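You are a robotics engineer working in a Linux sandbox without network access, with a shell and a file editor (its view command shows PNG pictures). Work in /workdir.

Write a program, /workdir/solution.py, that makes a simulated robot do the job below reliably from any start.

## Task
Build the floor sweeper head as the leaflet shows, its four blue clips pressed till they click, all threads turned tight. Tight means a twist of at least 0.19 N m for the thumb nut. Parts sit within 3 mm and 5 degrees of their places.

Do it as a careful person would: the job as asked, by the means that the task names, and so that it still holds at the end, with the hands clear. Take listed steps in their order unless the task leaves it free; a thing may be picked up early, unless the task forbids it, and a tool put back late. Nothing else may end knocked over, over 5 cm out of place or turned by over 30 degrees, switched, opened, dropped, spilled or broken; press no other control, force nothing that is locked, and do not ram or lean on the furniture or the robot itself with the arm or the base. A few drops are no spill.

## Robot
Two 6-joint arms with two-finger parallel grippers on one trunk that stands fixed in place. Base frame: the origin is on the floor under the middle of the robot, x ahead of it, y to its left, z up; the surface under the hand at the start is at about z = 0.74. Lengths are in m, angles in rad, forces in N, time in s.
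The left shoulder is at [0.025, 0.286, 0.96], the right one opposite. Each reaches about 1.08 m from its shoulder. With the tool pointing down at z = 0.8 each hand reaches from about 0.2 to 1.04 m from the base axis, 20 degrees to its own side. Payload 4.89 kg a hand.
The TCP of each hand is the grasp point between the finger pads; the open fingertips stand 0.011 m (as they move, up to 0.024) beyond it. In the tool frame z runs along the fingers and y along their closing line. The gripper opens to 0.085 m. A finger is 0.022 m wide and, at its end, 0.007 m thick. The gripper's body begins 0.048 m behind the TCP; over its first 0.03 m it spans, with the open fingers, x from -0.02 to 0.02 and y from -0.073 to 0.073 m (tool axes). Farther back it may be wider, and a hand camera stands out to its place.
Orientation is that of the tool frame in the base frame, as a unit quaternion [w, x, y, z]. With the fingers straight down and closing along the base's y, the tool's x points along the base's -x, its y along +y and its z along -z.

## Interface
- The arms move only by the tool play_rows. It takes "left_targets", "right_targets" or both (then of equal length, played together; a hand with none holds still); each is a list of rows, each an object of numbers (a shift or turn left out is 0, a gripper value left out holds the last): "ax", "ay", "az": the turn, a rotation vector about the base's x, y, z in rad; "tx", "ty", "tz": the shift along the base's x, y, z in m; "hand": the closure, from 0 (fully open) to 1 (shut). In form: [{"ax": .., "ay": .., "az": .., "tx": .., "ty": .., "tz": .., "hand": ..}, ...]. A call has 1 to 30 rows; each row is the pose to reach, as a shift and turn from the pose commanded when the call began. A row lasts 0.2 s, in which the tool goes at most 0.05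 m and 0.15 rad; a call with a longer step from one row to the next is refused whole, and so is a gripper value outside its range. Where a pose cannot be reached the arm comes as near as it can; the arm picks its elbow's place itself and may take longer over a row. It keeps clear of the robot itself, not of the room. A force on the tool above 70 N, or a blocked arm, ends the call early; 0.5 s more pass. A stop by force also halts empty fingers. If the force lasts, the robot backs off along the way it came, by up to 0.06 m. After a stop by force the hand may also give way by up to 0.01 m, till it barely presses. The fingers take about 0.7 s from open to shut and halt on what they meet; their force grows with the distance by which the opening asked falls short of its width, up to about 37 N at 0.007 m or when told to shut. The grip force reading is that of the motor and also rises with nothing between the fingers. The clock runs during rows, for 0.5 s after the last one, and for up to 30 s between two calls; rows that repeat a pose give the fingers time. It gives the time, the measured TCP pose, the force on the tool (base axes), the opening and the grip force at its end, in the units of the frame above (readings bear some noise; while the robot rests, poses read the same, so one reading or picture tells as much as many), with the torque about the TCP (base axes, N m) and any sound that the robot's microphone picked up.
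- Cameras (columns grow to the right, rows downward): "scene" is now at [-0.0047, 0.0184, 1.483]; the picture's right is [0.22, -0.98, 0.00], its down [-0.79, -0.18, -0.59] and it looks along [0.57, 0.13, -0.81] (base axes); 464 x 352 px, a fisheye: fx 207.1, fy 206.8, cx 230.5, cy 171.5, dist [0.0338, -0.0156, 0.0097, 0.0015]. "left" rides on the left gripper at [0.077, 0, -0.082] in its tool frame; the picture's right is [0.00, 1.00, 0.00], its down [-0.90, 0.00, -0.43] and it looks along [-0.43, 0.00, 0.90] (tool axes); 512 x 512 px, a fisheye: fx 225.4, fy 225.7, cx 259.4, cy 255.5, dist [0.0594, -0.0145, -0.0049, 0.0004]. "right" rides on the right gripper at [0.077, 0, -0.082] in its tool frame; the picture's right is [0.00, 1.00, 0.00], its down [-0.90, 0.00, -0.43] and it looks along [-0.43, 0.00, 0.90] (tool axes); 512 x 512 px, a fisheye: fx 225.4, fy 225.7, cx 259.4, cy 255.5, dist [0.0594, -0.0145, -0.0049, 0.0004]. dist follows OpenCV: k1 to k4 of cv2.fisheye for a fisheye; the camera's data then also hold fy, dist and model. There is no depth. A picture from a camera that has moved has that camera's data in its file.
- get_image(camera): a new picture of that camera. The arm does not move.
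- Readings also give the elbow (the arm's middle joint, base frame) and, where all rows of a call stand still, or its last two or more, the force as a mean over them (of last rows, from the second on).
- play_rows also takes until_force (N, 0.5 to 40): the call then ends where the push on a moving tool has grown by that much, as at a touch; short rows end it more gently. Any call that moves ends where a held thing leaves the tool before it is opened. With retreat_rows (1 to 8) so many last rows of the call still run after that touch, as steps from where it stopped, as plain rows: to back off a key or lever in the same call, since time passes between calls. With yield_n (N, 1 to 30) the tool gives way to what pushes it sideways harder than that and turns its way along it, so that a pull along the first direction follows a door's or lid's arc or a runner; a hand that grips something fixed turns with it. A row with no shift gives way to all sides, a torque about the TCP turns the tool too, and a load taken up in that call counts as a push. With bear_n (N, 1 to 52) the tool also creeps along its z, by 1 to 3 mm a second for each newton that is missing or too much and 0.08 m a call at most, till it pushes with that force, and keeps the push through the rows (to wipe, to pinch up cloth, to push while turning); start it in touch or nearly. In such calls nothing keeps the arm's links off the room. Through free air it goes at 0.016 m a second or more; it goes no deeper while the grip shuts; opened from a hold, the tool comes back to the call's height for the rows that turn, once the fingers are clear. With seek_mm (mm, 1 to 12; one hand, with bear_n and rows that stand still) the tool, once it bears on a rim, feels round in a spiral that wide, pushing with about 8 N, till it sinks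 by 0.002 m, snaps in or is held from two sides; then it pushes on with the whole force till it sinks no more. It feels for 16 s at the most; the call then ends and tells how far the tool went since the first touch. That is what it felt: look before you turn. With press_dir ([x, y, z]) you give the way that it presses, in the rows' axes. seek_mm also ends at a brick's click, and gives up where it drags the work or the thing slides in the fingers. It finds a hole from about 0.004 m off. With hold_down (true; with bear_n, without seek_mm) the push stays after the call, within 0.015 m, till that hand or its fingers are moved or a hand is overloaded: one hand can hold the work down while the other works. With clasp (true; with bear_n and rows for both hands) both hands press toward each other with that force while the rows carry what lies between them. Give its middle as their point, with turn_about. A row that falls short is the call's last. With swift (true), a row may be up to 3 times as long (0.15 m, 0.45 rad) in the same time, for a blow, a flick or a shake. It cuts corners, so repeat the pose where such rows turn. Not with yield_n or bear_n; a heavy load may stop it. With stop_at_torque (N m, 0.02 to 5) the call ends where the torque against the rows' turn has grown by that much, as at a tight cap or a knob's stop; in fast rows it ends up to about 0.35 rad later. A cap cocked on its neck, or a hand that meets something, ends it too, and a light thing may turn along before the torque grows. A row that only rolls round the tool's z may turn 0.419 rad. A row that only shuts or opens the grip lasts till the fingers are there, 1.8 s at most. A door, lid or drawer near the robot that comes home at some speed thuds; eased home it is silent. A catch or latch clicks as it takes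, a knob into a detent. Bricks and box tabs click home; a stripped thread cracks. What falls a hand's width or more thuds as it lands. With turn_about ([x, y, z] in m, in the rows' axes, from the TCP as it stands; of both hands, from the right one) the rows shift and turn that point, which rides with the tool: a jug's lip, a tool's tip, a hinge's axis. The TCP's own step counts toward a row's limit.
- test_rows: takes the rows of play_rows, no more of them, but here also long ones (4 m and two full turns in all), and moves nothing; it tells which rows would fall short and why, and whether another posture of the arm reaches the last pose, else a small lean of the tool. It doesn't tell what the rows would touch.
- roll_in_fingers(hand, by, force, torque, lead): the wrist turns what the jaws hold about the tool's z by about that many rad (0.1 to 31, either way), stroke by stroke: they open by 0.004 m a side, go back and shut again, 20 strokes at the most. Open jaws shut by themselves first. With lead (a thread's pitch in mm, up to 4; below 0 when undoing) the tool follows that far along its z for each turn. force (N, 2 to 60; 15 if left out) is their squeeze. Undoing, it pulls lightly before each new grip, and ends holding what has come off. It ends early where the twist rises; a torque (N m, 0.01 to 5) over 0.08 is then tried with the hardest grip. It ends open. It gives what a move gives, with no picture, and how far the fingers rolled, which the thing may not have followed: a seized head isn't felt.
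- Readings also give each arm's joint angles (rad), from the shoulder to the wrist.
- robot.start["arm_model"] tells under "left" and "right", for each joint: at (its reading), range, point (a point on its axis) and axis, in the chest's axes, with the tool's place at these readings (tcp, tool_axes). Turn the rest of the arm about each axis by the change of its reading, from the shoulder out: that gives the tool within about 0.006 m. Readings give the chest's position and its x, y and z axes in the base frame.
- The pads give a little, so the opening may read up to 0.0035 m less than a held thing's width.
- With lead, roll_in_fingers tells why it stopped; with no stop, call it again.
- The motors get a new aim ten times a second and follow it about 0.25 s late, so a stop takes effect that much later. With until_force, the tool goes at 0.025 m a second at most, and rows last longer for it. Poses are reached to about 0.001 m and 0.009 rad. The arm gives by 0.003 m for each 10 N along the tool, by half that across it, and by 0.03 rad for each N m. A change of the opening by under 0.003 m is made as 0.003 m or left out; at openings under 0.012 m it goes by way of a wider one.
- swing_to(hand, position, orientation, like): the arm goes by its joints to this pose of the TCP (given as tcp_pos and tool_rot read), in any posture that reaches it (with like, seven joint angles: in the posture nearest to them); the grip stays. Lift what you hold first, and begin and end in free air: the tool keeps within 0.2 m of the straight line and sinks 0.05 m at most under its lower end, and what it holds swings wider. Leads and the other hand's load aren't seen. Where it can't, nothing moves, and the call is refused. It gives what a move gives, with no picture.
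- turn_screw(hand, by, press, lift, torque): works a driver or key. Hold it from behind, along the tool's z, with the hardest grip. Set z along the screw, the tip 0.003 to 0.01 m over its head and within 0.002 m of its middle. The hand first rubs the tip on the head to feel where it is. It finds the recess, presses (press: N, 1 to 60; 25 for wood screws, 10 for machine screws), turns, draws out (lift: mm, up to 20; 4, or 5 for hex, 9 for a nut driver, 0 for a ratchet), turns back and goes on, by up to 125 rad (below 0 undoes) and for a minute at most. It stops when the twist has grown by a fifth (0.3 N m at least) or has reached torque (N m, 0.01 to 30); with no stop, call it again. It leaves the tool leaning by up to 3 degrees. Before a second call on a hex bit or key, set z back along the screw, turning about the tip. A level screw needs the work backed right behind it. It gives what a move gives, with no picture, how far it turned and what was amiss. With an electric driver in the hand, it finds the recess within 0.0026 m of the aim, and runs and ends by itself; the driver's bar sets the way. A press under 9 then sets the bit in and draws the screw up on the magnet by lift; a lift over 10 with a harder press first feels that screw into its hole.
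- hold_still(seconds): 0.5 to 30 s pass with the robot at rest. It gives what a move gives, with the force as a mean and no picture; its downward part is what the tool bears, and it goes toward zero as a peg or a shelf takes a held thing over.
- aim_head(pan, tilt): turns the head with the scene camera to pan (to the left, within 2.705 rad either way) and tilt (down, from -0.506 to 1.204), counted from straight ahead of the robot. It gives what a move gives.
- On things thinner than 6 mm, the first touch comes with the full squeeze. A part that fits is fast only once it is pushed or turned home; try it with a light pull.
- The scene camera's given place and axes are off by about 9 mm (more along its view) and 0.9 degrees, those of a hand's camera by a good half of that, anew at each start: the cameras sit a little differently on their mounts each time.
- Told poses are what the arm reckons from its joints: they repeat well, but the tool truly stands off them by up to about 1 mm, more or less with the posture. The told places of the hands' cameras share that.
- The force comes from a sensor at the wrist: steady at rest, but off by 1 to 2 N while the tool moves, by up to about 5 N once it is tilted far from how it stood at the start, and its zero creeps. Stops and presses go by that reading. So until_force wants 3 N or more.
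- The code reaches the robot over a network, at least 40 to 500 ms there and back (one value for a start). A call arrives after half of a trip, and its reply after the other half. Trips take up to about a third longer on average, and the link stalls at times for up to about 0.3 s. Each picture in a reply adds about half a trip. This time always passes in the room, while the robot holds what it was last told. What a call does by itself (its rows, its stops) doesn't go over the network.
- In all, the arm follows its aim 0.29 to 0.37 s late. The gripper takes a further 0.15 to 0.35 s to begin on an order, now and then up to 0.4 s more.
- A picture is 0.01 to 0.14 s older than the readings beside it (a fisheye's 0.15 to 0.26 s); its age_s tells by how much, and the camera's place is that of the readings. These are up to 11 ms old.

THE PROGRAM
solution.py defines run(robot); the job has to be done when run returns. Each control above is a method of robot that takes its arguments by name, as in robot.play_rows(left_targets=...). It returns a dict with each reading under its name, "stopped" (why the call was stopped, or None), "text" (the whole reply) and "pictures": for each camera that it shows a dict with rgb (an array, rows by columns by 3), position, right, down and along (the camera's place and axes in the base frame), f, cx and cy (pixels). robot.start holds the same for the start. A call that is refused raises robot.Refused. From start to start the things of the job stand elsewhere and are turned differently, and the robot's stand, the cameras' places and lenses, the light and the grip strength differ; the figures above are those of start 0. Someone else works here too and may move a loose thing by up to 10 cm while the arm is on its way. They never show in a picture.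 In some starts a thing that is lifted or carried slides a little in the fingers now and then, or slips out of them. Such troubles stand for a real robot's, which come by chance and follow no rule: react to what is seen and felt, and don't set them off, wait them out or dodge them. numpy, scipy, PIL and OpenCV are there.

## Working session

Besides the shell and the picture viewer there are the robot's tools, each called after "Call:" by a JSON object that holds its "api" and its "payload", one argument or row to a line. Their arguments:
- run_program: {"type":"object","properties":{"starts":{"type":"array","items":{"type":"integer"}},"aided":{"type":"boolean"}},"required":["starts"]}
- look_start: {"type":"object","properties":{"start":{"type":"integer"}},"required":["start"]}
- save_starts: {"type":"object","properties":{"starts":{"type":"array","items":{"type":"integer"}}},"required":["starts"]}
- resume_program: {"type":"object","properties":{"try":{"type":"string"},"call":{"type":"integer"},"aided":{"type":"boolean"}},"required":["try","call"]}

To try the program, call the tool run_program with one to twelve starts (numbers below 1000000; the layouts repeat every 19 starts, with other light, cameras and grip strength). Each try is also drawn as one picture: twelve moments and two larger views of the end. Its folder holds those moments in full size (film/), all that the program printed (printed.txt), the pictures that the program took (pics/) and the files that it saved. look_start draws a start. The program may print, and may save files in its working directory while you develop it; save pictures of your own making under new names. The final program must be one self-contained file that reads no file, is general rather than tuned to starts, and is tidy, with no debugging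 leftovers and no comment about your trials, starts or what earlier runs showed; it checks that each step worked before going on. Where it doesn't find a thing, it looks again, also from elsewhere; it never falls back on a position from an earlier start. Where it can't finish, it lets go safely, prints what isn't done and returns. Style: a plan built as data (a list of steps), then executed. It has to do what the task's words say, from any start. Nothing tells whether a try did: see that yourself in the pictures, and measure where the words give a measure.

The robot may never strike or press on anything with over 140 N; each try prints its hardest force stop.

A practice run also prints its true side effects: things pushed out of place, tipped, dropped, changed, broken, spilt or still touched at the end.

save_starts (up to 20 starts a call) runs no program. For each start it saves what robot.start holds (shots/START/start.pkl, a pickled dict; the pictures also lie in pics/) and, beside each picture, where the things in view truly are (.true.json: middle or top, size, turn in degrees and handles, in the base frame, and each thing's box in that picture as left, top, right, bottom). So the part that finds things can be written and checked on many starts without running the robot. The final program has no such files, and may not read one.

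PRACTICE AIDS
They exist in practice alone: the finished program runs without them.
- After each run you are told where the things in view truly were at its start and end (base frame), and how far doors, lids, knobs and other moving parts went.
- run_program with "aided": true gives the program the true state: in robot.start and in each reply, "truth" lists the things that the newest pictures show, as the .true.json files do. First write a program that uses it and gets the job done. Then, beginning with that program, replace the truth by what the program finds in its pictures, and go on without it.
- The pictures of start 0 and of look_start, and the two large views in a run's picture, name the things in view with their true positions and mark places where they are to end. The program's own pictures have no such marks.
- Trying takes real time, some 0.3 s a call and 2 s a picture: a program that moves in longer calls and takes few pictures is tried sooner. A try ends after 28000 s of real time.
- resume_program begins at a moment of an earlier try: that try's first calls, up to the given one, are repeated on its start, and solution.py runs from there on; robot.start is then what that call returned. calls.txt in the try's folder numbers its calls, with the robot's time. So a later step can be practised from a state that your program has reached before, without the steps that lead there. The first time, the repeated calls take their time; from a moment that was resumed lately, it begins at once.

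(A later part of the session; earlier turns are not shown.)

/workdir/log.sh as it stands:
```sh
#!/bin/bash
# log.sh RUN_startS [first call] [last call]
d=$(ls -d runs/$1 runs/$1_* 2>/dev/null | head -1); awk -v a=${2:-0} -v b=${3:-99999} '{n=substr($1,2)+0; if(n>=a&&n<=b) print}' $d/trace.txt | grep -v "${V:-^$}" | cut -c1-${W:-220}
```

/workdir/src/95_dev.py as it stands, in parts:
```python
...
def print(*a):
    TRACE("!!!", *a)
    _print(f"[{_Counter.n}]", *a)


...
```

Call:
{"api": "run_program", "payload": {
  "starts": [23,28,32,27],
  "aided": true
}}

```text
start 23: the program ran to its end; ended at 1115 s after 453 calls; force stops 0; side effects: none; picture: runs/012_start23/film.png
truly, at the start (base frame, m): bearing block middle [0.55, 0.292, 0.763], turned 39.0 degrees; bearing block middle [0.579, 0.397, 0.763], turned 150.0 degrees; bearing block middle [0.602, 0.558, 0.763], turned 43.0 degrees; bearing block middle [0.52, 0.368, 0.763], turned -85.0 degrees; brush roller middle [0.556, -0.091, 0.77], turned -90.0 degrees; roller comb middle [0.691, -0.091, 0.765], turned -90.0 degrees; dust box middle [0.796, 0.184, 0.764], turned -90.0 degrees; brush roller middle [0.626, -0.091, 0.77], turned -90.0 degrees; roller comb middle [0.742, 0.088, 0.768], turned 70.0 degrees; dust box middle [0.796, 0.029, 0.764], turned -90.0 degrees; sweeper hood middle [0.753, 0.508, 0.779], turned 171.0 degrees; pole bracket middle [0.736, 0.319, 0.774], turned 0.0 degrees; bearing clip middle [0.551, -0.259, 0.758], turned 101.0 degrees; bearing clip middle [0.669, -0.275, 0.758], turned 179.0 degrees; bearing clip middle [0.747, 0.016, 0.758], turned -176.0 degrees; bearing clip middle [0.748, -0.293, 0.758], turned 21.0 degrees
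truly, at the end (base frame, m): sweeper hood middle [0.631, 0.145, 0.783], turned 90.0 degrees; pole bracket middle [0.631, 0.145, 0.835], turned -90.0 degrees; thumb nut middle [0.631, 0.2, 0.833], turned 83.0 degrees; thumb nut middle [0.631, 0.09, 0.833], turned -111.0 degrees; motor boot middle [0.495, -0.59, 0.76], turned -90.0 degrees; motor middle [0.505, -0.675, 0.782], turned -90.0 degrees; tank seal middle [0.575, -0.57, 0.746], turned -90.0 degrees; tank seal middle [0.575, -0.65, 0.746], turned -90.0 degrees; clean tank middle [0.69, -0.565, 0.799], turned -90.0 degrees; strainer middle [0.64, -0.65, 0.753], turned -90.0 degrees; impeller middle [0.505, -0.755, 0.748], turned -90.0 degrees; filler cap middle [0.715, -0.65, 0.754], turned -90.0 degrees
[281] roller comb at x 53.3, y 0 mm on the chassis: the roller comb met something above its seat.
[453] The sweeper head is built.

start 28: the program ran to its end; ended at 930 s after 421 calls; force stops 0; side effects: none; picture: runs/012_start28/film.png
truly, at the start (base frame, m): bearing block middle [0.717, 0.176, 0.763], turned 155.0 degrees; bearing block middle [0.525, 0.34, 0.763], turned -117.0 degrees; bearing block middle [0.475, 0.518, 0.763], turned 137.0 degrees; bearing block middle [0.559, 0.297, 0.763], turned 59.0 degrees; brush roller middle [0.506, -0.141, 0.77], turned -90.0 degrees; roller comb middle [0.641, -0.141, 0.765], turned -90.0 degrees; dust box middle [0.518, 0.237, 0.764], turned 178.0 degrees; brush roller middle [0.576, -0.141, 0.77], turned -90.0 degrees; roller comb middle [0.659, -0.086, 0.765], turned 83.0 degrees; dust box middle [0.719, 0.083, 0.764], turned 99.0 degrees; sweeper hood middle [0.657, 0.499, 0.779], turned -108.0 degrees; pole bracket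 middle [0.686, 0.269, 0.774], turned 0.0 degrees; bearing clip middle [0.678, -0.227, 0.758], turned 159.0 degrees; bearing clip middle [0.624, -0.363, 0.748], turned -150.0 degrees; bearing clip middle [0.455, -0.353, 0.748], turned -133.0 degrees; bearing clip middle [0.515, -0.335, 0.758], turned 9.0 degrees
truly, at the end (base frame, m): sweeper hood middle [0.582, 0.093, 0.783], turned 90.0 degrees; pole bracket middle [0.581, 0.094, 0.835], turned -90.0 degrees; thumb nut middle [0.581, 0.149, 0.833], turned -113.0 degrees; thumb nut middle [0.581, 0.039, 0.833], turned 164.0 degrees; motor boot middle [0.445, -0.64, 0.76], turned -90.0 degrees; tank seal middle [0.525, -0.62, 0.746], turned -90.0 degrees; motor middle [0.455, -0.725, 0.782], turned -90.0 degrees; clean tank middle [0.64, -0.615, 0.799], turned -90.0 degrees; tank seal middle [0.525, -0.7, 0.746], turned -90.0 degrees; strainer middle [0.59, -0.7, 0.753], turned -90.0 degrees; impeller middle [0.455, -0.805, 0.748], turned -90.0 degrees
[421] The sweeper head is built.

start 32: the program ran to its end; ended at 1175 s after 626 calls; force stops 0; side effects: none; picture: runs/012_start32/film.png
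truly, at the start (base frame, m): bearing block middle [0.765, 0.284, 0.763], turned 11.0 degrees; bearing block middle [0.535, 0.396, 0.763], turned 85.0 degrees; bearing block middle [0.574, 0.251, 0.763], turned 12.0 degrees; bearing block middle [0.476, 0.235, 0.763], turned -160.0 degrees; brush roller middle [0.506, -0.141, 0.77], turned -90.0 degrees; roller comb middle [0.645, -0.097, 0.77], turned 100.0 degrees; dust box middle [0.746, 0.134, 0.764], turned -90.0 degrees; brush roller middle [0.576, -0.141, 0.77], turned -90.0 degrees; roller comb middle [0.735, -0.304, 0.754], turned -59.0 degrees; dust box middle [0.732, 0.009, 0.764], turned 121.0 degrees; sweeper hood middle [0.714, 0.472, 0.779], turned -162.0 degrees; pole bracket middle [0.686, 0.269, 0.774], turned 0.0 degrees; bearing clip middle [0.731, -0.225, 0.758], turned -35.0 degrees; bearing clip middle [0.492, -0.369, 0.748], turned -90.0 degrees; bearing clip middle [0.609, -0.368, 0.748], turned 14.0 degrees; bearing clip middle [0.795, -0.147, 0.758], turned -94.0 degrees
truly, at the end (base frame, m): sweeper hood middle [0.581, 0.094, 0.783], turned 91.0 degrees; pole bracket middle [0.581, 0.094, 0.835], turned -90.0 degrees; thumb nut middle [0.718, -0.366, 0.747], turned -147.0 degrees; thumb nut middle [0.811, -0.237, 0.747], turned 60.0 degrees; motor boot middle [0.445, -0.64, 0.76], turned -90.0 degrees; tank seal middle [0.525, -0.62, 0.746], turned -90.0 degrees; motor middle [0.455, -0.725, 0.782], turned -90.0 degrees; clean tank middle [0.64, -0.615, 0.799], turned -90.0 degrees; tank seal middle [0.525, -0.7, 0.746], turned -90.0 degrees; strainer middle [0.59, -0.7, 0.753], turned -90.0 degrees; impeller middle [0.455, -0.805, 0.748], turned -90.0 degrees
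[388] thumb nut at x 0, y 55 mm on the chassis: no thumb nut is to be had.
[421] thumb nut at x 0, y 55 mm on the chassis: no thumb nut is to be had.
[455] thumb nut at x 0, y 55 mm on the chassis: no thumb nut is to be had.
[489] thumb nut at x 0, y 55 mm on the chassis: no thumb nut is to be had.
[523] thumb nut at x 0, y 55 mm on the chassis: no thumb nut is to be had.
[557] thumb nut at x 0, y 55 mm on the chassis: no thumb nut is to be had.
[591] thumb nut at x 0, y 55 mm on the chassis: no thumb nut is to be had.
[625] thumb nut at x 0, y 55 mm on the chassis: no thumb nut is to be had.
[625] Giving up: the thumb nut at x 0, y 55 mm on the chassis could not be fitted.
[626] Not done: thumb nut at x 0, y 55 mm on the chassis.
[626] Not done: thumb nut at x 0, y -55 mm on the chassis.

start 27: the program ran to its end; ended at 1372 s after 633 calls; force stops 0; side effects: none; picture: runs/012_start27/film.png
truly, at the start (base frame, m): bearing block middle [0.781, 0.35, 0.763], turned 74.0 degrees; bearing block middle [0.632, 0.304, 0.763], turned 4.0 degrees; bearing block middle [0.566, 0.329, 0.763], turned -176.0 degrees; bearing block middle [0.506, 0.253, 0.763], turned -101.0 degrees; brush roller middle [0.506, -0.141, 0.77], turned -90.0 degrees; roller comb middle [0.612, -0.148, 0.765], turned 87.0 degrees; dust box middle [0.746, 0.134, 0.764], turned -90.0 degrees; brush roller middle [0.576, -0.141, 0.77], turned -90.0 degrees; roller comb middle [0.559, -0.242, 0.765], turned 179.0 degrees; dust box middle [0.746, -0.021, 0.764], turned -90.0 degrees; sweeper hood middle [0.696, 0.508, 0.779], turned -83.0 degrees; pole bracket middle [0.498, 0.446, 0.774], turned -35.0 degrees; bearing clip middle [0.592, -0.317, 0.758], turned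 67.0 degrees; bearing clip middle [0.735, -0.25, 0.758], turned 117.0 degrees; bearing clip middle [0.711, -0.155, 0.758], turned -98.0 degrees; bearing clip middle [0.649, -0.24, 0.758], turned -172.0 degrees
truly, at the end (base frame, m): sweeper hood middle [0.581, 0.094, 0.783], turned 90.0 degrees; pole bracket middle [0.581, 0.094, 0.835], turned -90.0 degrees; thumb nut middle [0.562, -0.146, 0.762], turned -90.0 degrees; thumb nut middle [0.58, 0.149, 0.833], turned 1.0 degrees; motor boot middle [0.445, -0.64, 0.76], turned -90.0 degrees; tank seal middle [0.525, -0.62, 0.746], turned -90.0 degrees; motor middle [0.455, -0.725, 0.782], turned -90.0 degrees; clean tank middle [0.64, -0.615, 0.799], turned -90.0 degrees; tank seal middle [0.525, -0.7, 0.746], turned -90.0 degrees; strainer middle [0.59, -0.7, 0.753], turned -90.0 degrees; impeller middle [0.455, -0.805, 0.748], turned -90.0 degrees; filler cap middle [0.665, -0.7, 0.754], turned -90.0 degrees
[197] bearing clip at x -27.25, y 80 mm on the chassis: the right hand fell short of its aim (stopped in row 4 (right hand): the held thing left the tool; the commanded pose is now the measured one).
[252] bearing clip at x -27.25, y -80 mm on the chassis: the right hand fell short of its aim (stopped in row 10 (right hand): the held thing left the tool; the commanded pose is now the measured one).
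[344] dust box at x -78.85, y 0 mm on the chassis: the left hand fell short of its aim (stopped in row 7 (left hand): the held thing left the tool; the commanded pose is now the measured one).
[417] thumb nut at x 0, y 55 mm on the chassis: the fingers did not close on the thumb nut as they should.
[431] thumb nut at x 0, y 55 mm on the chassis: the right hand fell short of its aim (stopped in row 10 (right hand): the held thing left the tool; the commanded pose is now the measured one).
[631] Giving up: the thumb nut at x 0, y -55 mm on the chassis could not be fitted.
[633] Not done: thumb nut at x 0, y -55 mm on the chassis.
```

```bash
cd /workdir; ls -d runs/012*; for d in runs/012*; do stat -c '%w %y %n' $d/trace.txt; done
```

```text
runs/012_start23
runs/012_start27
runs/012_start28
runs/012_start32
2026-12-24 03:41:54.940022139 +0000 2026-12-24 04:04:56.552096428 +0000 runs/012_start23/trace.txt
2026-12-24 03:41:29.756023270 +0000 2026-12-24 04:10:54.850365705 +0000 runs/012_start27/trace.txt
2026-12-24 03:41:56.672022061 +0000 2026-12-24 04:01:47.534334035 +0000 runs/012_start28/trace.txt
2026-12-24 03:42:32.396020457 +0000 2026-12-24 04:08:55.199043304 +0000 runs/012_start32/trace.txt
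```

```bash
cd /workdir && W=200 V="   chassis\|== step.*move 2\|   colour\|measure" ./log.sh 012_start27 0 470
```

```text
[48] found [('hood', '695.8 507.9 778.8', 0), ('roller', '506.0 -140.8 769.7', 0), ('roller', '576.2 -140.6 770.0', 0), ('box', '745.4 133.9 765.5', 0), ('box', '746.5 -20.4 763.9', 2), ('comb', '559.
[48] == step 0 bearing block move 1, t 79.6, cpu 69
[53] inspect bearing block 0.02 2 moved 0.3 -0.4 -0.4 tilt 0 (0.76, [(123, 0.55, 2), (78, 0.53, -2), (70, 0.45, 0), (52, 0.39, 0)]) 0.55
[53] move left bearing block cost -1.3 grasp 0.014 0.1 0 at 781.1 349.8 750.7 -0.0 -0.0 164.7  
[58] sight 0.0 -0.7 -0.2 0.0 0.3 -0.1 0.46 98
[60] sight -0.1 -0.0 0.4 0.0 -0.3 0.0 0.61 98
[62]    height 0.0 -0.0 0.5 0.2 0.2 -0.1 [0.1, -0.9, 0.2]
[66] == step 1 bearing block move 1, t 144.8, cpu 73
[70] inspect bearing block 0.02 2 moved -0.2 -0.3 0.5 tilt 0 (1.18, [(155, 0.61, 2), (113, 0.62, -2), (96, 0.53, 0), (81, 0.47, 0)]) 0.61
[70] move left bearing block cost -1.3 grasp 0.014 0.1 0 at 506.5 252.0 750.6 -0.0 -0.0 -10.6  
[75] sight 0.1 0.0 -0.6 0.0 0.2 0.0 0.35 135
[77] sight 0.1 -0.3 0.4 -0.0 0.4 -0.0 0.34 98
[79]    height 0.4 0.6 9.0 0.2 -0.0 -0.0 [0.5, 0.2, -0.8]
[80]    height 0.6 0.5 2.2 0.2 -0.0 -0.0 [0.3, 0.6, -0.5]
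[84] == step 2 bearing block move 1, t 177.1, cpu 76
[88] inspect bearing block 0.02 2 moved 0.7 0.7 -0.4 tilt 0 (1.07, [(146, 0.59, 2), (87, 0.52, -2), (53, 0.38, 0), (44, 0.36, 0)]) 0.59
[88] move left bearing block cost -1.3 grasp 0.022 0.0 0 at 566.7 328.6 750.2 -0.0 -0.0 94.1  
[93] sight -0.5 -0.1 -1.5 -0.0 -1.5 0.0 0.39 184
[95] sight -0.1 -0.3 0.3 -0.0 -0.1 -0.0 0.47 163
[97]    height 0.1 -0.4 1.3 -0.3 0.0 0.0 [0.2, 0.4, 0.2]
[101] == step 3 bearing block move 1, t 209.6, cpu 79
[105] inspect bearing block 0.02 2 moved 1.1 0.2 -0.4 tilt 0 (1.0, [(143, 0.57, 2), (76, 0.48, -2), (52, 0.39, 0), (41, 0.34, 0)]) 0.57
[105] move left bearing block cost -1.3 grasp 0.022 0.0 0 at 632.5 303.7 750.6 -0.0 -0.0 95.2  
[110] sight -0.4 -0.2 -1.0 0.0 -1.2 0.0 0.34 186
[110]       TRUTH off -0.3 1.1 -2.1 tilt 1 mine 2
[112] sight -0.3 -0.2 -1.0 -0.0 -0.9 -0.0 0.41 169
[112]       TRUTH off -0.4 1.0 -2.0 tilt 2 mine 1
[114]    height 0.7 0.0 11.1 -0.2 -0.2 -0.2 [0.4, 0.8, -0.2]
[115]    height 0.8 0.2 4.9 -0.2 -0.2 -0.2 [-0.1, 0.4, -0.1]
[116]    height -1.2 0.6 1.9 -0.1 -1.2 0.9 [1.8, 0.5, -1.1]
[120] == step 4 brush roller move 1, t 249.4, cpu 81
[125] inspect brush roller 0.02 2 moved 0.5 0.2 0.7 tilt 2 (1.15, [(159, 0.69, 2), (157, 0.69, 2)]) 0.69
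[125] move right brush roller cost -1.6 grasp 0.035 0.0 2 at 506.0 -140.8 752.9 -2.9 -0.9 -180.0  
[130] sight -0.3 -0.3 0.3 -0.0 -0.1 -0.0 0.65 169
[132] sight 0.2 0.0 -0.4 0.0 -0.1 0.0 0.49 169
[134]    height 0.4 0.4 0.1 -0.3 -0.1 -0.1 [-0.2, -0.3, 0.8]
[138] == step 5 brush roller move 1, t 288.4, cpu 87
[142] inspect roller comb 0.02 2 moved 0.0 0.3 -0.0 tilt 0 (1.08, [(137, 0.57, 2), (92, 0.34, -2)]) 0.57
[142] move right roller comb cost 6.8 grasp 0.008 0.4 0 at 611.9 -147.5 750.8 -0.0 -0.0 -2.9 aside 
[147] sight 1.6 -0.4 -0.4 -0.0 -0.6 -0.3 0.7 118
[147]       TRUTH off -0.7 2.1 -0.6 tilt 1 mine 1
[150] == step 5 brush roller move 3, t 342.2, cpu 114
[154] inspect brush roller 0.02 2 moved 0.5 0.2 0.1 tilt 2 (1.15, [(166, 0.72, 2), (165, 0.71, 2)]) 0.72
[154] == step 5 brush roller move 4, t 349.7, cpu 115
[154] move right brush roller cost -1.3 grasp 0.035 0.0 2 at 576.2 -140.5 752.6 -0.4 1.7 0.1  
[159] sight 0.4 -0.4 -0.2 -0.0 0.5 0.2 0.56 167
[161] sight 0.1 0.0 -0.1 0.0 -0.1 -0.1 0.44 166
[163]    height 0.3 -0.4 0.7 -0.3 0.1 0.1 [-0.1, 0.3, 1.1]
[167] == step 6 bearing clip move 1, t 373.3, cpu 117
[171] inspect bearing clip 0.02 2 moved -0.4 0.6 0.1 tilt 0 (1.24, [(126, 0.73, 2), (72, 0.36, 1), (67, 0.4, 1), (39, 0.28, -2)]) 0.73
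[171] move right bearing clip cost -0.8 grasp 0.029 0.0 0 at 591.9 -316.6 750.7 0.0 -0.0 157.3  
[176] sight 0.5 0.1 -0.2 -0.0 3.8 0.0 0.56 126
[178] sight 0.0 -0.1 -0.2 -0.0 0.5 0.0 0.45 128
[180]    height 0.1 0.2 2.1 0.1 0.0 0.1 [-0.6, 0.7, 2.2]
[188]    reply: None {'heard': 'snap'}
[188] pressed 28 0.6 0.7 -1.9 0.0 -0.3 0.0 snap
[189] == step 7 bearing clip move 1, t 415.7, cpu 120
[193] inspect bearing clip 0.02 2 moved -0.2 -0.5 1.8 tilt 0 (1.21, [(127, 0.73, 2), (80, 0.38, 1), (77, 0.42, 1), (41, 0.29, -2)]) 0.73
[193] move right bearing clip cost -0.8 grasp 0.029 0.0 0 at 734.8 -249.6 751.6 -0.0 0.0 27.1  
[202] inspect bearing clip 0.02 2 moved 0.6 -8.0 0.1 tilt 0 (1.22, [(119, 0.65, 2), (77, 0.37, 1), (58, 0.37, 1), (35, 0.27, -2)]) 0.65
[202] == step 7 bearing clip move 4, t 440.6, cpu 124
[202] move right bearing clip cost -0.8 grasp 0.029 0.0 0 at 734.8 -250.4 750.1 0.0 0.0 25.6  
[208] sight -0.5 0.0 -0.3 -0.0 -2.8 0.0 0.56 124
[210] sight -0.0 -0.0 -0.5 0.0 0.2 0.0 0.45 124
[212]    height 0.4 0.2 1.9 -0.1 0.2 0.2 [0.1, 0.3, 1.2]
[220]    reply: None {'heard': 'snap'}
[220] pressed 28 0.3 0.9 -1.3 0.0 -0.2 -0.5 snap
[221] == step 8 bearing clip move 1, t 478.8, cpu 125
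[226] inspect bearing clip 0.02 2 moved 0.7 0.2 0.3 tilt 0 (1.23, [(129, 0.74, 2), (75, 0.37, 1), (60, 0.38, 1), (26, 0.26, -2)]) 0.74
[226] move right bearing clip cost -0.7 grasp 0.029 0.0 0 at 649.1 -239.8 751.1 0.0 -0.0 98.7  
[231] sight 0.0 0.0 0.7 0.0 0.2 0.0 0.39 126
[233] sight -0.1 0.1 -0.5 0.0 -0.5 -0.0 0.43 124
[235]    height 0.3 0.3 1.9 -0.2 0.1 0.3 [-0.3, -0.1, 1.4]
[243]    reply: None {'heard': 'snap'}
[243] pressed 28 0.5 0.7 -1.3 -0.1 0.1 -0.4 snap
[244] == step 9 bearing clip move 1, t 520.9, cpu 128
[248] inspect bearing clip 0.02 2 moved 1.1 -0.1 -0.6 tilt 0 (1.19, [(116, 0.69, 2), (76, 0.42, 1), (68, 0.35, 1), (37, 0.28, -2)]) 0.69
[248] move right bearing clip cost -0.5 grasp 0.029 0.0 0 at 711.1 -154.7 750.3 0.0 0.0 -7.6  
[258]       TRUTH off 54.3 0.4 23.8 tilt 0 mine 0
[258] inspect bearing clip 0.12 2 moved 50.8 -39.2 0.4 tilt 0 (1.13, [(125, 0.66, 2), (83, 0.39, 1), (78, 0.43, 1), (50, 0.31, -2)]) 0.66
[258] == step 9 bearing clip move 4, t 551.6, cpu 133
[262] inspect bearing clip 0.02 2 moved -0.1 0.4 0.2 tilt 0 (1.19, [(119, 0.7, 2), (65, 0.35, 1), (64, 0.39, 1), (42, 0.29, -2)]) 0.7
[262] == step 9 bearing clip move 5, t 560.0, cpu 135
[262] move right bearing clip cost -0.4 grasp 0.029 0.0 0 at 603.4 -26.1 750.6 0.0 0.0 -2.2  
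[267] sight -0.1 0.1 -0.3 0.0 -0.7 0.0 0.41 124
[269] sight -0.1 -0.1 -0.2 0.0 -0.4 -0.0 0.41 124
[271]    height 0.0 0.6 2.0 0.3 -0.1 0.1 [-0.4, 0.2, 1.6]
[279]    reply: None {'heard': 'snap'}
[279] pressed 28 1.0 0.4 -1.2 0.2 -0.3 0.1 snap
[280] == step 10 roller comb move 1, t 592.6, cpu 136
[284] inspect roller comb 0.02 2 moved 0.1 0.4 -0.7 tilt 0 (1.1, [(165, 0.64, 2), (99, 0.35, -2)]) 0.64
[284] move right roller comb cost 0.6 grasp 0.008 2.2 0 at 559.1 -241.6 750.1 0.0 -0.0 89.5  
[289] sight -0.3 -0.5 0.7 0.0 -0.5 -0.1 0.67 114
[291] sight -0.4 0.1 0.2 0.0 -0.2 -0.1 0.7 114
[297] == step 11 roller comb move 1, t 623.2, cpu 140
[302] inspect roller comb 0.02 2 moved 0.6 1.3 -2.0 tilt 1 (1.07, [(142, 0.53, 2), (46, 0.27, -2)]) 0.53
[302] move left roller comb cost 1.0 grasp 0.008 2.0 1 at 501.8 304.7 749.4 -0.5 -1.2 -0.1  
[308] sight -1.6 -0.2 -0.6 0.0 -0.6 -0.2 0.45 155
[310] sight 0.2 -0.1 -0.2 0.0 0.6 -0.0 0.56 114
[312]    height 0.4 0.1 9.2 -0.0 0.0 -0.1 [0.5, -0.1, -0.5]
[313]    height 0.1 0.1 2.0 -0.0 0.0 -0.1 [-0.4, -0.5, -0.4]
[317] == step 12 dust box move 1, t 663.8, cpu 143
[322] inspect dust box 0.02 2 moved -0.2 -0.3 0.6 tilt 1 (0.87, [(254, 0.62, 2), (143, 0.74, 0), (143, 0.74, -2), (135, 0.58, 0)]) 0.62
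[322] move right dust box cost -0.6 grasp 0.0029 0.0 1 at 746.5 -20.8 750.5 1.4 -0.6 -179.9  
[327] sight -0.1 -0.8 -0.1 -0.0 -0.7 -0.0 0.65 213
[329] sight -0.2 0.2 -1.1 0.1 -0.2 0.1 0.69 214
[331]    height -0.1 0.3 1.1 0.0 -0.0 -0.2 [-0.4, 0.4, 1.3]
[335] == step 13 dust box move 1, t 703.5, cpu 150
[340] inspect dust box 0.02 2 moved 0.8 -0.4 -0.9 tilt 0 (0.86, [(217, 0.56, 2), (111, 0.62, 0), (111, 0.62, -2), (103, 0.49, 0)]) 0.56
[340] move left dust box cost -0.4 grasp 0.0029 0.0 0 at 746.3 133.5 750.6 -0.0 -0.0 0.2  
[349] inspect dust box 0.02 2 moved 90.1 29.6 1.0 tilt 8 (0.57, [(139, 0.49, 2), (110, 0.41, 0), (88, 0.55, -2), (86, 0.55, 0)]) 0.49
[349] == step 13 dust box move 4, t 736.3, cpu 158
[353] inspect dust box 0.02 2 moved 3.5 -0.1 -1.1 tilt 0 (0.88, [(257, 0.63, 2), (124, 0.67, 0), (123, 0.67, -2), (113, 0.51, 0)]) 0.63
[353] == step 13 dust box move 5, t 745.9, cpu 161
[353] move left dust box cost -0.3 grasp 0.0029 0.1 0 at 717.9 131.1 750.0 0.0 -0.0 -179.8  
[358] sight -0.2 0.1 -1.1 0.0 0.2 0.1 0.65 193
[360] sight -0.0 -0.3 -0.0 0.0 0.1 -0.0 0.65 184
[362]    height 0.5 0.2 0.8 0.2 0.1 -0.0 [0.6, -0.5, 0.3]
[366] == step 14 hood move 1, t 771.8, cpu 163
[370] inspect hood 0.02 2 moved 0.4 0.1 0.1 tilt 0 (0.9, [(245, 0.69, 2), (245, 0.69, 2)]) 0.69
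[370] move left hood cost -1.8 grasp 0.032 0.0 0 at 696.2 507.9 750.4 -0.0 0.0 7.1  
[374] == step 14 hood move 3, t 789.2, cpu 173
[378] inspect hood 0.02 2 moved -0.0 0.0 0.0 tilt 0 (0.9, [(239, 0.68, 2), (239, 0.68, 2)]) 0.68
[378] == step 14 hood move 4, t 804.9, cpu 175
[378] move left hood cost -1.8 grasp 0.032 0.0 0 at 696.2 508.0 750.4 -0.0 0.0 7.2  
[384] sight -1.7 -0.2 -0.2 0.1 0.1 0.1 0.69 215
[386] sight 0.3 0.2 -0.4 -0.3 0.3 0.1 0.66 207
[388]    height 0.8 -0.2 1.2 0.3 -0.2 0.0 [0.4, -0.5, -2.6]
[392] == step 15 pole bracket move 1, t 832.6, cpu 175
[396] inspect pole bracket 0.02 2 moved 0.7 0.1 -0.1 tilt 0 (0.85, [(176, 0.57, 2), (-10, 0.17, -2)]) 0.57
[396] move left pole bracket cost -0.2 grasp 0.026000000000000002 0.0 0 at 498.5 445.5 750.2 -0.0 0.0 55.4  
[401] sight -1.0 -0.1 -1.2 -0.1 -0.7 0.1 0.51 162
[401]       TRUTH off -0.6 1.7 -2.0 tilt 0 mine 1
[403] sight 0.3 -0.1 0.1 -0.1 -0.1 0.1 0.5 162
[405]    height 0.6 -0.2 1.1 -0.5 0.1 -0.2 [0.7, 0.0, -0.3]
[409] == step 16 thumb nut move 1, t 864.1, cpu 178
[414] inspect thumb nut 0.02 2 moved 0.4 -0.0 -0.1 tilt 0 (1.23, [(131, 0.84, 2), (73, 0.49, -2)]) 0.84
[414] move right thumb nut cost -2.3 grasp 0.0256 0.0 0 at 686.3 -317.7 750.2 -0.0 -0.0 74.9  
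[417] !!! thumb nut at x 0, y 55 mm on the chassis: the fingers did not close on the thumb nut as they should.
[419] == step 16 thumb nut move 4, t 892.0, cpu 179
[423] inspect thumb nut 0.12 2 moved 42.4 46.5 0.7 tilt 0 (1.23, [(130, 0.84, 2), (68, 0.47, -2)]) 0.84
[423] == step 16 thumb nut move 5, t 898.5, cpu 180
[427] inspect thumb nut 0.02 2 moved 0.0 -0.2 0.1 tilt 0 (1.24, [(126, 0.82, 2), (63, 0.45, -2)]) 0.82
[427] == step 16 thumb nut move 6, t 905.3, cpu 180
[427] move right thumb nut cost -2.1 grasp 0.0256 0.2 0 at 728.7 -271.3 751.1 -0.0 0.0 14.2  
[436] inspect thumb nut 0.12 2 moved 54.7 -85.8 -0.0 tilt 180 (1.14, [(133, 0.71, -2), (89, 0.63, 2)]) 0.71
[470] found [('nut', '733.2 -106.0 757.0', 180), ('nut', '784.5 -192.4 756.9', 0)]
[470] == step 16 thumb nut move 8, t 979.5, cpu 193
```

```bash
cd /workdir && W=200 V="   chassis\|== step.*move 2\|   colour\|] measure" ./log.sh 012_start27 431 640; echo; W=250 V="   chassis\|   colour\|] measure" ./log.sh 012_start32 380 460; grep -m1 found runs/012_start32/trace.txt
```

```text
[431]    reply: stopped in row 10 (right hand): the held thing left the tool; the commanded pose is now the measured one {}
[431] !!! thumb nut at x 0, y 55 mm on the chassis: the right hand fell short of its aim (stopped in row 10 (right hand): the held thing left the tool; the commanded pose is now the measured one).
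[436] inspect thumb nut 0.12 2 moved 54.7 -85.8 -0.0 tilt 180 (1.14, [(133, 0.71, -2), (89, 0.63, 2)]) 0.71
[470] found [('nut', '733.2 -106.0 757.0', 180), ('nut', '784.5 -192.4 756.9', 0)]
[470] == step 16 thumb nut move 8, t 979.5, cpu 193
[474] inspect thumb nut 0.02 2 moved -0.5 -0.5 1.7 tilt 0 (1.14, [(127, 0.82, 2), (72, 0.48, -2)]) 0.82
[474] == step 16 thumb nut move 9, t 997.3, cpu 194
[474] move right thumb nut cost -2.0 grasp 0.0256 0.0 0 at 784.0 -192.9 751.2 -0.0 -0.0 171.5  
[479] sight 0.1 -0.1 -1.0 -0.0 0.5 -0.0 0.56 102
[481] sight -0.0 -0.2 -0.0 -0.0 -0.0 -0.0 0.55 102
[483]    height -0.6 -0.0 7.1 0.3 0.4 0.0 [-0.2, 0.7, 1.4]
[487] == step 17 thumb nut move 1, t 1021.6, cpu 195
[491] inspect thumb nut 0.02 2 moved -0.1 -0.2 0.7 tilt 180 (1.27, [(109, 0.63, -2), (84, 0.61, 2)]) 0.63
[491] move right thumb nut cost 14.7 grasp 0.0256 2.4 40 at 733.1 -106.2 765.0 -4.0 -180.0 -0.0 aside 
[496] sight -0.8 -0.1 -0.6 -0.0 0.3 0.0 0.46 93
[499] == step 17 thumb nut move 3, t 1057.0, cpu 199
[503] inspect thumb nut 0.02 2 moved -1.9 -2.7 -0.6 tilt 90 (1.12, [(119, 0.75, 0), (23, 0.3, 0)]) 0.75
[503] == step 17 thumb nut move 4, t 1064.7, cpu 201
[503] move right thumb nut cost 10.3 grasp 0.0256 0.4 0 at 568.2 -149.6 762.6 -125.6 3.6 125.6 aside 
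[508] sight -0.0 0.2 -0.4 -0.0 0.1 0.0 0.6 86
[511] == step 17 thumb nut move 5, t 1085.8, cpu 201
[515] inspect thumb nut 0.02 2 moved -0.0 -0.1 -0.0 tilt 90 (1.15, [(118, 0.74, 0), (23, 0.3, 0)]) 0.74
[515] == step 17 thumb nut move 6, t 1093.0, cpu 202
[515] move right thumb nut cost 10.2 grasp 0.0256 0.4 0 at 569.2 -146.5 762.9 127.3 0.0 -127.3 aside 
[520] sight 0.0 -0.0 0.2 0.0 0.3 0.0 0.71 77
[523] == step 17 thumb nut move 7, t 1114.0, cpu 202
[527] inspect thumb nut 0.02 2 moved -0.2 -0.2 -0.4 tilt 90 (1.15, [(119, 0.75, 0), (72, 0.55, 0)]) 0.75
[527] == step 17 thumb nut move 8, t 1121.3, cpu 203
[527] move right thumb nut cost 10.2 grasp 0.0256 0.4 0 at 569.5 -146.2 762.1 127.1 0.3 -127.1 aside 
[532] sight 0.0 0.1 -0.5 -0.0 0.5 0.0 0.73 84
[535] == step 17 thumb nut move 9, t 1142.3, cpu 203
[539] inspect thumb nut 0.02 2 moved -0.5 -0.2 0.4 tilt 90 (1.18, [(120, 0.75, 0), (70, 0.54, 0)]) 0.75
[539] == step 17 thumb nut move 10, t 1149.5, cpu 204
[539] move right thumb nut cost 10.2 grasp 0.0256 0.4 0 at 569.4 -146.5 763.2 127.0 0.6 -127.0 aside 
[544] sight -0.0 0.1 -0.5 -0.0 0.2 0.0 0.63 84
[547] == step 17 thumb nut move 11, t 1170.0, cpu 205
[551] inspect thumb nut 0.02 2 moved 0.0 -0.3 -0.9 tilt 90 (1.15, [(117, 0.74, 0), (25, 0.31, 0)]) 0.74
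[551] == step 17 thumb nut move 12, t 1177.1, cpu 206
[551] move right thumb nut cost 10.2 grasp 0.0256 0.4 0 at 569.4 -146.9 762.8 -127.2 0.2 127.2 aside 
[556] sight 0.0 0.1 -3.8 -0.0 1.0 0.0 0.6 84
[559] == step 17 thumb nut move 13, t 1198.2, cpu 206
[563] inspect thumb nut 0.02 2 moved 0.0 -0.3 -0.7 tilt 90 (1.14, [(120, 0.75, 0), (71, 0.54, 0)]) 0.75
[563] == step 17 thumb nut move 14, t 1205.4, cpu 207
[563] move right thumb nut cost 10.2 grasp 0.0256 0.4 0 at 569.7 -146.5 762.9 126.9 0.8 -126.9 aside 
[568] sight -0.0 0.1 -1.0 -0.0 -0.2 0.0 0.59 84
[571] == step 17 thumb nut move 15, t 1226.9, cpu 207
[575] inspect thumb nut 0.02 2 moved -0.1 -0.7 -0.4 tilt 90 (1.17, [(119, 0.74, 0), (73, 0.55, 0)]) 0.74
[575] == step 17 thumb nut move 16, t 1234.1, cpu 208
[575] move right thumb nut cost 10.2 grasp 0.0256 0.4 0 at 569.5 -146.2 763.1 127.1 0.3 -127.1 aside 
[580] sight 0.0 0.0 -1.9 0.0 1.0 -0.0 0.69 77
[583] == step 17 thumb nut move 17, t 1254.7, cpu 208
[587] inspect thumb nut 0.02 2 moved -0.1 -0.0 -0.8 tilt 90 (1.16, [(116, 0.73, 0), (65, 0.51, 0)]) 0.73
[587] == step 17 thumb nut move 18, t 1262.0, cpu 209
[587] move right thumb nut cost 10.2 grasp 0.0256 0.4 0 at 569.7 -146.3 762.2 126.9 0.9 -126.9 aside 
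[592] sight 0.0 0.0 -1.9 -0.0 1.2 -0.0 0.71 77
[595] == step 17 thumb nut move 19, t 1283.1, cpu 210
[599] inspect thumb nut 0.02 2 moved -0.2 -0.3 -0.4 tilt 90 (1.14, [(122, 0.76, 0), (71, 0.54, 0)]) 0.76
[599] move right thumb nut cost 10.2 grasp 0.0256 0.4 0 at 569.7 -146.4 762.3 127.1 0.4 -127.1 aside 
[604] sight -0.0 0.0 -0.8 -0.0 -0.1 0.0 0.7 77
[611] inspect thumb nut 0.02 2 moved -0.5 -0.1 -0.3 tilt 90 (1.16, [(120, 0.75, 0), (73, 0.55, 0)]) 0.75
[611] move right thumb nut cost 10.2 grasp 0.0256 0.4 0 at 569.0 -146.5 762.7 127.2 0.1 -127.2 aside 
[616] sight -0.0 0.0 -1.1 -0.0 0.1 -0.0 0.69 77
[623] inspect thumb nut 0.02 2 moved -0.0 -0.2 -0.7 tilt 90 (1.15, [(121, 0.75, 0), (72, 0.55, 0)]) 0.75
[623] move right thumb nut cost 10.2 grasp 0.0256 0.4 0 at 569.6 -146.4 762.7 127.0 0.7 -127.0 aside 
[628] sight 0.0 0.1 -0.3 -0.0 0.4 0.0 0.67 84
[631] !!! Giving up: the thumb nut at x 0, y -55 mm on the chassis could not be fitted.
[633] !!! Not done: thumb nut at x 0, y -55 mm on the chassis.
[633] end, cpu 214

[380] sight -1.4 -0.2 -0.6 -0.0 -0.8 -0.1 0.54 163
[382] sight 0.5 0.0 -0.8 -0.0 0.1 0.0 0.52 163
[384]    height -0.2 -0.1 1.6 0.2 0.0 -0.1 [-0.7, -0.9, -0.4]
[388] == step 16 thumb nut move 1, t 772.9, cpu 199
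[388] !!! thumb nut at x 0, y 55 mm on the chassis: no thumb nut is to be had.
[421] found []
[421] == step 16 thumb nut move 3, t 817.4, cpu 209
[421] !!! thumb nut at x 0, y 55 mm on the chassis: no thumb nut is to be had.
[455] found []
[455] == step 16 thumb nut move 5, t 874.8, cpu 219
[455] !!! thumb nut at x 0, y 55 mm on the chassis: no thumb nut is to be had.
[48] found [('hood', '713.3 472.3 778.3', 0), ('roller', '506.3 -140.3 768.5', 0), ('roller', '576.2 -140.0 769.3', 1), ('box', '731.1 9.1 765.4', 0), ('box', '745.6 134.3 763.9', 1), ('comb', '733.8 -304.9 754.2', 92), ('comb', '643.9 -97.1 771.2', 5), ('bracket', '685.6 269.6 773.9', 0), ('clip', '608.5 -367.9 748.3', 4), ('clip', '491.3 -368.5 748.2', 0), ('clip', '730.2 -225.5 757.8', 0), ('clip', '794.6 -147.1 758.0', 0), ('block', '534.1 397.7 762.8', 0), ('block', '573.5 251.8 763.6', 0), ('block', '474.5 235.7 763.0', 0), ('block', '764.3 283.7 763.0', 0)]
```

```bash
cd /workdir && W=200 V="   chassis\|== step.*move 2\|   colour\|] measure" ./log.sh 012_start23 205 345; for s in 23 28 32; do echo $s; grep "TRUTH\|wide\|reply" runs/012_start$s/trace.txt | grep -v snap | cut -c1-200; done
```

```text
[205] inspect bearing clip 0.02 2 moved -0.0 0.4 -0.4 tilt 0 (1.18, [(130, 0.74, 2), (88, 0.4, 1), (85, 0.44, 1), (51, 0.31, -2)]) 0.74
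[205] move right bearing clip cost -0.4 grasp 0.029 0.0 0 at 550.3 -259.0 750.5 -0.0 0.0 10.7  
[211] sight 0.8 0.3 0.8 -0.0 5.4 0.0 0.54 111
[211]       TRUTH off 0.9 -0.9 1.4 tilt 1 mine 5
[213] sight 0.0 -0.1 -0.0 -0.0 0.2 0.0 0.42 129
[213]       TRUTH off 0.9 -0.5 1.5 tilt 5 mine 1
[215]    height 0.7 0.4 1.2 0.0 -0.1 -0.1 [0.3, 0.4, 2.3]
[223]    reply: None {'heard': 'snap'}
[223] pressed 28 0.6 0.4 -0.9 -0.1 -0.2 -0.1 snap
[224] == step 9 bearing clip move 1, t 514.8, cpu 99
[228] inspect bearing clip 0.02 2 moved 0.2 0.4 -1.0 tilt 180 (1.21, [(193, 0.6, -2), (99, 0.47, 1), (73, 0.38, 1), (70, 0.49, 2)]) 0.6
[228] move right bearing clip cost 18.6 grasp 0.016 6.1 40 at 746.7 16.5 766.3 -132.0 122.4 -0.0 aside 
[234] sight -1.2 -0.3 0.6 -0.0 0.1 -0.0 0.78 111
[237] == step 9 bearing clip move 3, t 572.3, cpu 124
[241] inspect bearing clip 0.02 2 moved -0.8 -0.1 2.1 tilt 90 (1.18, [(127, 0.68, 0), (88, 0.43, 0), (81, 0.49, 0), (65, 0.38, 0)]) 0.68
[241] == step 9 bearing clip move 4, t 581.4, cpu 126
[241] move right bearing clip cost 11.3 grasp 0.016 4.1 40 at 617.9 -96.6 766.0 126.6 1.5 -126.6 aside 
[246] sight 2.2 0.1 -0.9 0.0 6.7 -0.0 0.53 74
[246]       TRUTH off -0.7 -0.3 -3.5 tilt 2 mine 7
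[249] == step 9 bearing clip move 5, t 606.3, cpu 127
[253] inspect bearing clip 0.02 3 moved -0.7 -1.1 -4.1 tilt 0 (1.19, [(127, 0.74, 2), (88, 0.4, 1), (81, 0.44, 1), (47, 0.3, -2)]) 0.74
[253] == step 9 bearing clip move 6, t 613.2, cpu 129
[253] move right bearing clip cost -0.5 grasp 0.029 0.0 0 at 609.8 -97.5 751.1 0.0 0.0 -177.8  
[258] sight -0.1 -0.0 0.1 -0.0 -0.3 0.0 0.35 125
[260] sight -0.0 -0.2 -0.2 -0.0 0.0 -0.0 0.36 125
[262]    height 0.3 0.4 2.5 -0.2 0.0 -0.0 [-0.4, 0.6, 1.4]
[270]    reply: None {'heard': 'snap'}
[270] pressed 28 1.1 -0.0 -1.0 0.1 -0.2 0.0 snap
[271] == step 10 roller comb move 1, t 651.0, cpu 130
[275] inspect roller comb 0.02 2 moved -0.1 0.7 0.4 tilt 0 (1.09, [(163, 0.6, 2), (103, 0.36, -2)]) 0.6
[275] move right roller comb cost 0.9 grasp 0.008 2.0 0 at 690.0 -90.5 750.9 -0.0 0.0 179.9  
[280] sight 3.0 0.2 -3.6 -0.0 3.1 -0.2 0.43 118
[280]       TRUTH off 0.4 1.8 -3.9 tilt 1 mine 3
[281] !!! roller comb at x 53.3, y 0 mm on the chassis: the roller comb met something above its seat.
[284] sight -2.3 -0.2 4.2 -0.0 -2.8 -0.0 0.71 119
[287] == step 10 roller comb move 4, t 694.2, cpu 132
[291] inspect roller comb 0.02 2 moved 0.6 -0.4 0.4 tilt 1 (1.1, [(199, 0.66, 2), (91, 0.34, -2)]) 0.66
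[291] == step 10 roller comb move 5, t 702.5, cpu 134
[291] move right roller comb cost 0.5 grasp 0.008 2.0 1 at 611.2 -97.4 750.5 -0.1 1.3 119.8  
[296] sight 0.0 0.1 0.8 0.0 -0.7 0.1 0.58 119
[298] sight -0.4 -0.1 -0.0 -0.0 -0.3 -0.1 0.69 120
[304] == step 11 roller comb move 1, t 730.6, cpu 135
[309] inspect roller comb 0.02 2 moved 0.3 0.3 -0.3 tilt 177 (1.1, [(164, 0.46, -2), (64, 0.35, 2)]) 0.46
[309] move left roller comb cost 9.8 grasp 0.008 0.30000000000000004 3 at 741.9 89.2 783.1 174.5 -32.0 -1.7  handover
[315] sight 0.4 0.1 0.2 0.0 -0.3 -0.1 0.53 348
[318] handover -0.8 0.7 0.3 0.3 0.1 0.0 0.79 161
[327] sight -0.5 0.0 0.7 0.0 -0.6 -0.1 0.54 117
[329] sight 0.5 0.3 -0.3 0.0 0.3 0.0 0.68 107
[335] == step 12 dust box move 1, t 836.2, cpu 170
[340] inspect dust box 0.02 2 moved -0.1 -0.0 0.2 tilt 0 (0.85, [(268, 0.64, 2), (136, 0.72, 0), (136, 0.72, -2), (129, 0.56, 0)]) 0.64
[340] move left dust box cost -0.3 grasp 0.0029 0.0 0 at 795.0 183.7 750.9 0.0 -0.0 -180.0  
[345] sight 0.2 -0.7 -0.3 -0.0 0.1 -0.1 0.63 182
23
[65]    reply: stopped in row 2 (left hand): it sank and bears again, or is held from two sides; the commanded pose is now the measured one {'the left tool went since the first touch': [-0.0024, 0.001
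[113]       TRUTH off 0.8 -0.0 -2.1 tilt 0 mine 1
[211]       TRUTH off 0.9 -0.9 1.4 tilt 1 mine 5
[213]       TRUTH off 0.9 -0.5 1.5 tilt 5 mine 1
[246]       TRUTH off -0.7 -0.3 -3.5 tilt 2 mine 7
[280]       TRUTH off 0.4 1.8 -3.9 tilt 1 mine 3
28
[77]       TRUTH off 0.8 -1.0 -1.9 tilt 2 mine 2
[81]    reply: stopped in row 2 (left hand): it sank and bears again, or is held from two sides; the commanded pose is now the measured one {'the left tool went since the first touch': [-0.0021, -0.00
[100]    reply: stopped in row 2 (left hand): it sank and bears again, or is held from two sides; the commanded pose is now the measured one {'the left tool went since the first touch': [-0.0006, -0.0
[131]       TRUTH off 0.2 -1.4 -1.8 tilt 11 mine 1
[166]       TRUTH off -0.3 0.8 -2.0 tilt 2 mine 1
[244]       TRUTH off 0.8 -0.4 3.1 tilt 0 mine 3
[256]       TRUTH off -0.6 -0.2 -2.0 tilt 0 mine 5
[258]    wide 0.2 0.0 -0.1 -0.4 0.1 -0.0 0.3 126 0.32 127
[258]       TRUTH off -0.1 0.2 -1.8 tilt 5 mine 1
32
[64]    reply: stopped in row 2 (left hand): it sank and bears again, or is held from two sides; the commanded pose is now the measured one {'the left tool went since the first touch': [-0.0027, 0.000
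[164]       TRUTH off 0.5 -1.0 0.6 tilt 0 mine 7
[166]       TRUTH off 0.1 -1.0 0.2 tilt 7 mine 0
[189]       TRUTH off -0.5 -0.1 -0.5 tilt 5 mine 0
[300]    reply: stopped in row 2 (left hand): it sank and bears again, or is held from two sides; the commanded pose is now the measured one {'the left tool went since the first touch': [-0.0008, 0.00
```

```bash
cd /workdir && python3 - <<'EOF'
import re
t=open('runs/012_start27/replies.txt').read().split('--- ')[1:]
def g(s,k):
    m=re.search(k+r': (.*)',s); return m and m.group(1)
for n,arm in ((197,'right'),(252,'right'),(344,'left'),(431,'right'),(417,'right')):
    for k in (n-2,n-1,n):
        s=t[k-1]; print(s.split('\n')[0][:60],g(s,'\nt'),g(s,arm+'_tcp_pos'),g(s,arm+'_finger_gap'),g(s,arm+'_grip_force'),g(s,'heard'),(g(s,'stopped') or '')[:50])
    print()
print(t[196])
EOF
grep -n "^\[41[0-9]\]\|^\[42[0-3]\]" runs/012_start27/truth.txt | sed 's/;/\n/g' | grep "nut\|^[0-9]" | cut -c1-100
```

```text
195 play_rows {'until_force': 4.0} 431.0 [0.7347, -0.2496, 0.7806] 0.0397 0.0 None 
196 play_rows {} 432.5 [0.7346, -0.2496, 0.7806] 0.0287 26.8 None 
197 play_rows {} 433.8 [0.7342, -0.2423, 0.8748] 0.0 21.4 None 

250 play_rows {'until_force': 4.0} 536.3 [0.7112, -0.1549, 0.7795] 0.0403 0.1 None 
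251 play_rows {} 537.7 [0.7111, -0.1549, 0.7795] 0.0287 26.4 None 
252 play_rows {} 540.2 [0.5526, 0.0127, 0.8748] 0.0 19.0 None 

342 play_rows {'until_force': 4.0} 726.0 [0.7333, 0.1332, 0.7863] 0.0157 0.1 None 
343 play_rows {} 727.7 [0.7333, 0.1332, 0.7864] 0.0029 21.6 None 
344 play_rows {} 729.7 [0.6117, 0.1012, 0.8882] 0.0 21.9 None 

429 play_rows {'until_force': 4.0} 915.4 [0.7287, -0.2711, 0.7785] 0.0368 0.0 None 
430 play_rows {} 916.8 [0.7287, -0.2711, 0.7784] 0.0261 26.3 None 
431 play_rows {} 919.5 [0.6787, -0.0205, 0.9013] 0.0 22.2 None 

415 play_rows {} 878.0 [0.686, -0.3177, 0.8956] 0.0368 0.1 None 
416 play_rows {'until_force': 4.0} 883.6 [0.6859, -0.318, 0.7776] 0.0368 0.1 None 
417 play_rows {} 885.0 [0.6859, -0.318, 0.7777] 0.0 21.8 None 

197 play_rows {}
t: 433.8
left_tcp_pos: [0.4199, 0.5, 0.9997]
left_tool_rot: [0.0, 0.001, 1.0, 0.0]
left_force: [-0.2, 0.6, -1.2]
left_moment: [-0.07, -0.06, 0.02]
left_finger_gap: 0.0853
left_grip_force: 0.1
left_joint angles: [-0.59, -0.309, 0.0, 2.199, 1.89, 1.571, -0.592]
left_elbow: [-0.0432, 0.3419, 1.3652]
right_tcp_pos: [0.7342, -0.2423, 0.8748]
right_tool_rot: [-0.001, 0.507, 0.862, -0.001]
right_force: [-0.3, 0.8, -0.2]
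right_moment: [-0.08, -0.04, 0.0]
right_finger_gap: 0.0
right_grip_force: 21.4
right_joint angles: [0.065, 0.607, 0.0, 1.475, 2.08, 1.571, 1.127]
right_elbow: [0.3019, -0.3971, 1.3088]
right joints allow a turn about the tool's z of: [1.92, -4.189]
chest position: [0.0001, 0.0001, 0.9599]
chest axes: [[1.0, -0.0001, -0.0001], [0.0001, 1.0, -0.0002], [0.0001, 0.0002, 1.0]]
head pan, tilt: [0.194, 0.979]
stopped in row 4 (right hand): the held thing left the tool; the commanded pose is now the measured one

121:[412] brush roller [0.607, 0.095, 0.769] -90.0 11
 thumb nut [0.686, -0.318, 0.757] -67.0 0
 thumb nut [0.784, -0.193, 0.757] 37.0 0
122:[414] brush roller [0.607, 0.095, 0.769] -90.0 11
 thumb nut [0.686, -0.318, 0.757] -67.0 0
 thumb nut [0.784, -0.193, 0.757] 37.0 0
123:[421] brush roller [0.607, 0.095, 0.769] -90.0 11
 thumb nut [0.729, -0.271, 0.757] -79.0 0
 thumb nut [0.784, -0.193, 0.757] 37.0 0
124:[423] brush roller [0.607, 0.095, 0.769] -90.0 11
 thumb nut [0.729, -0.271, 0.757] -79.0 0
 thumb nut [0.784, -0.193, 0.757] 37.0 0
```

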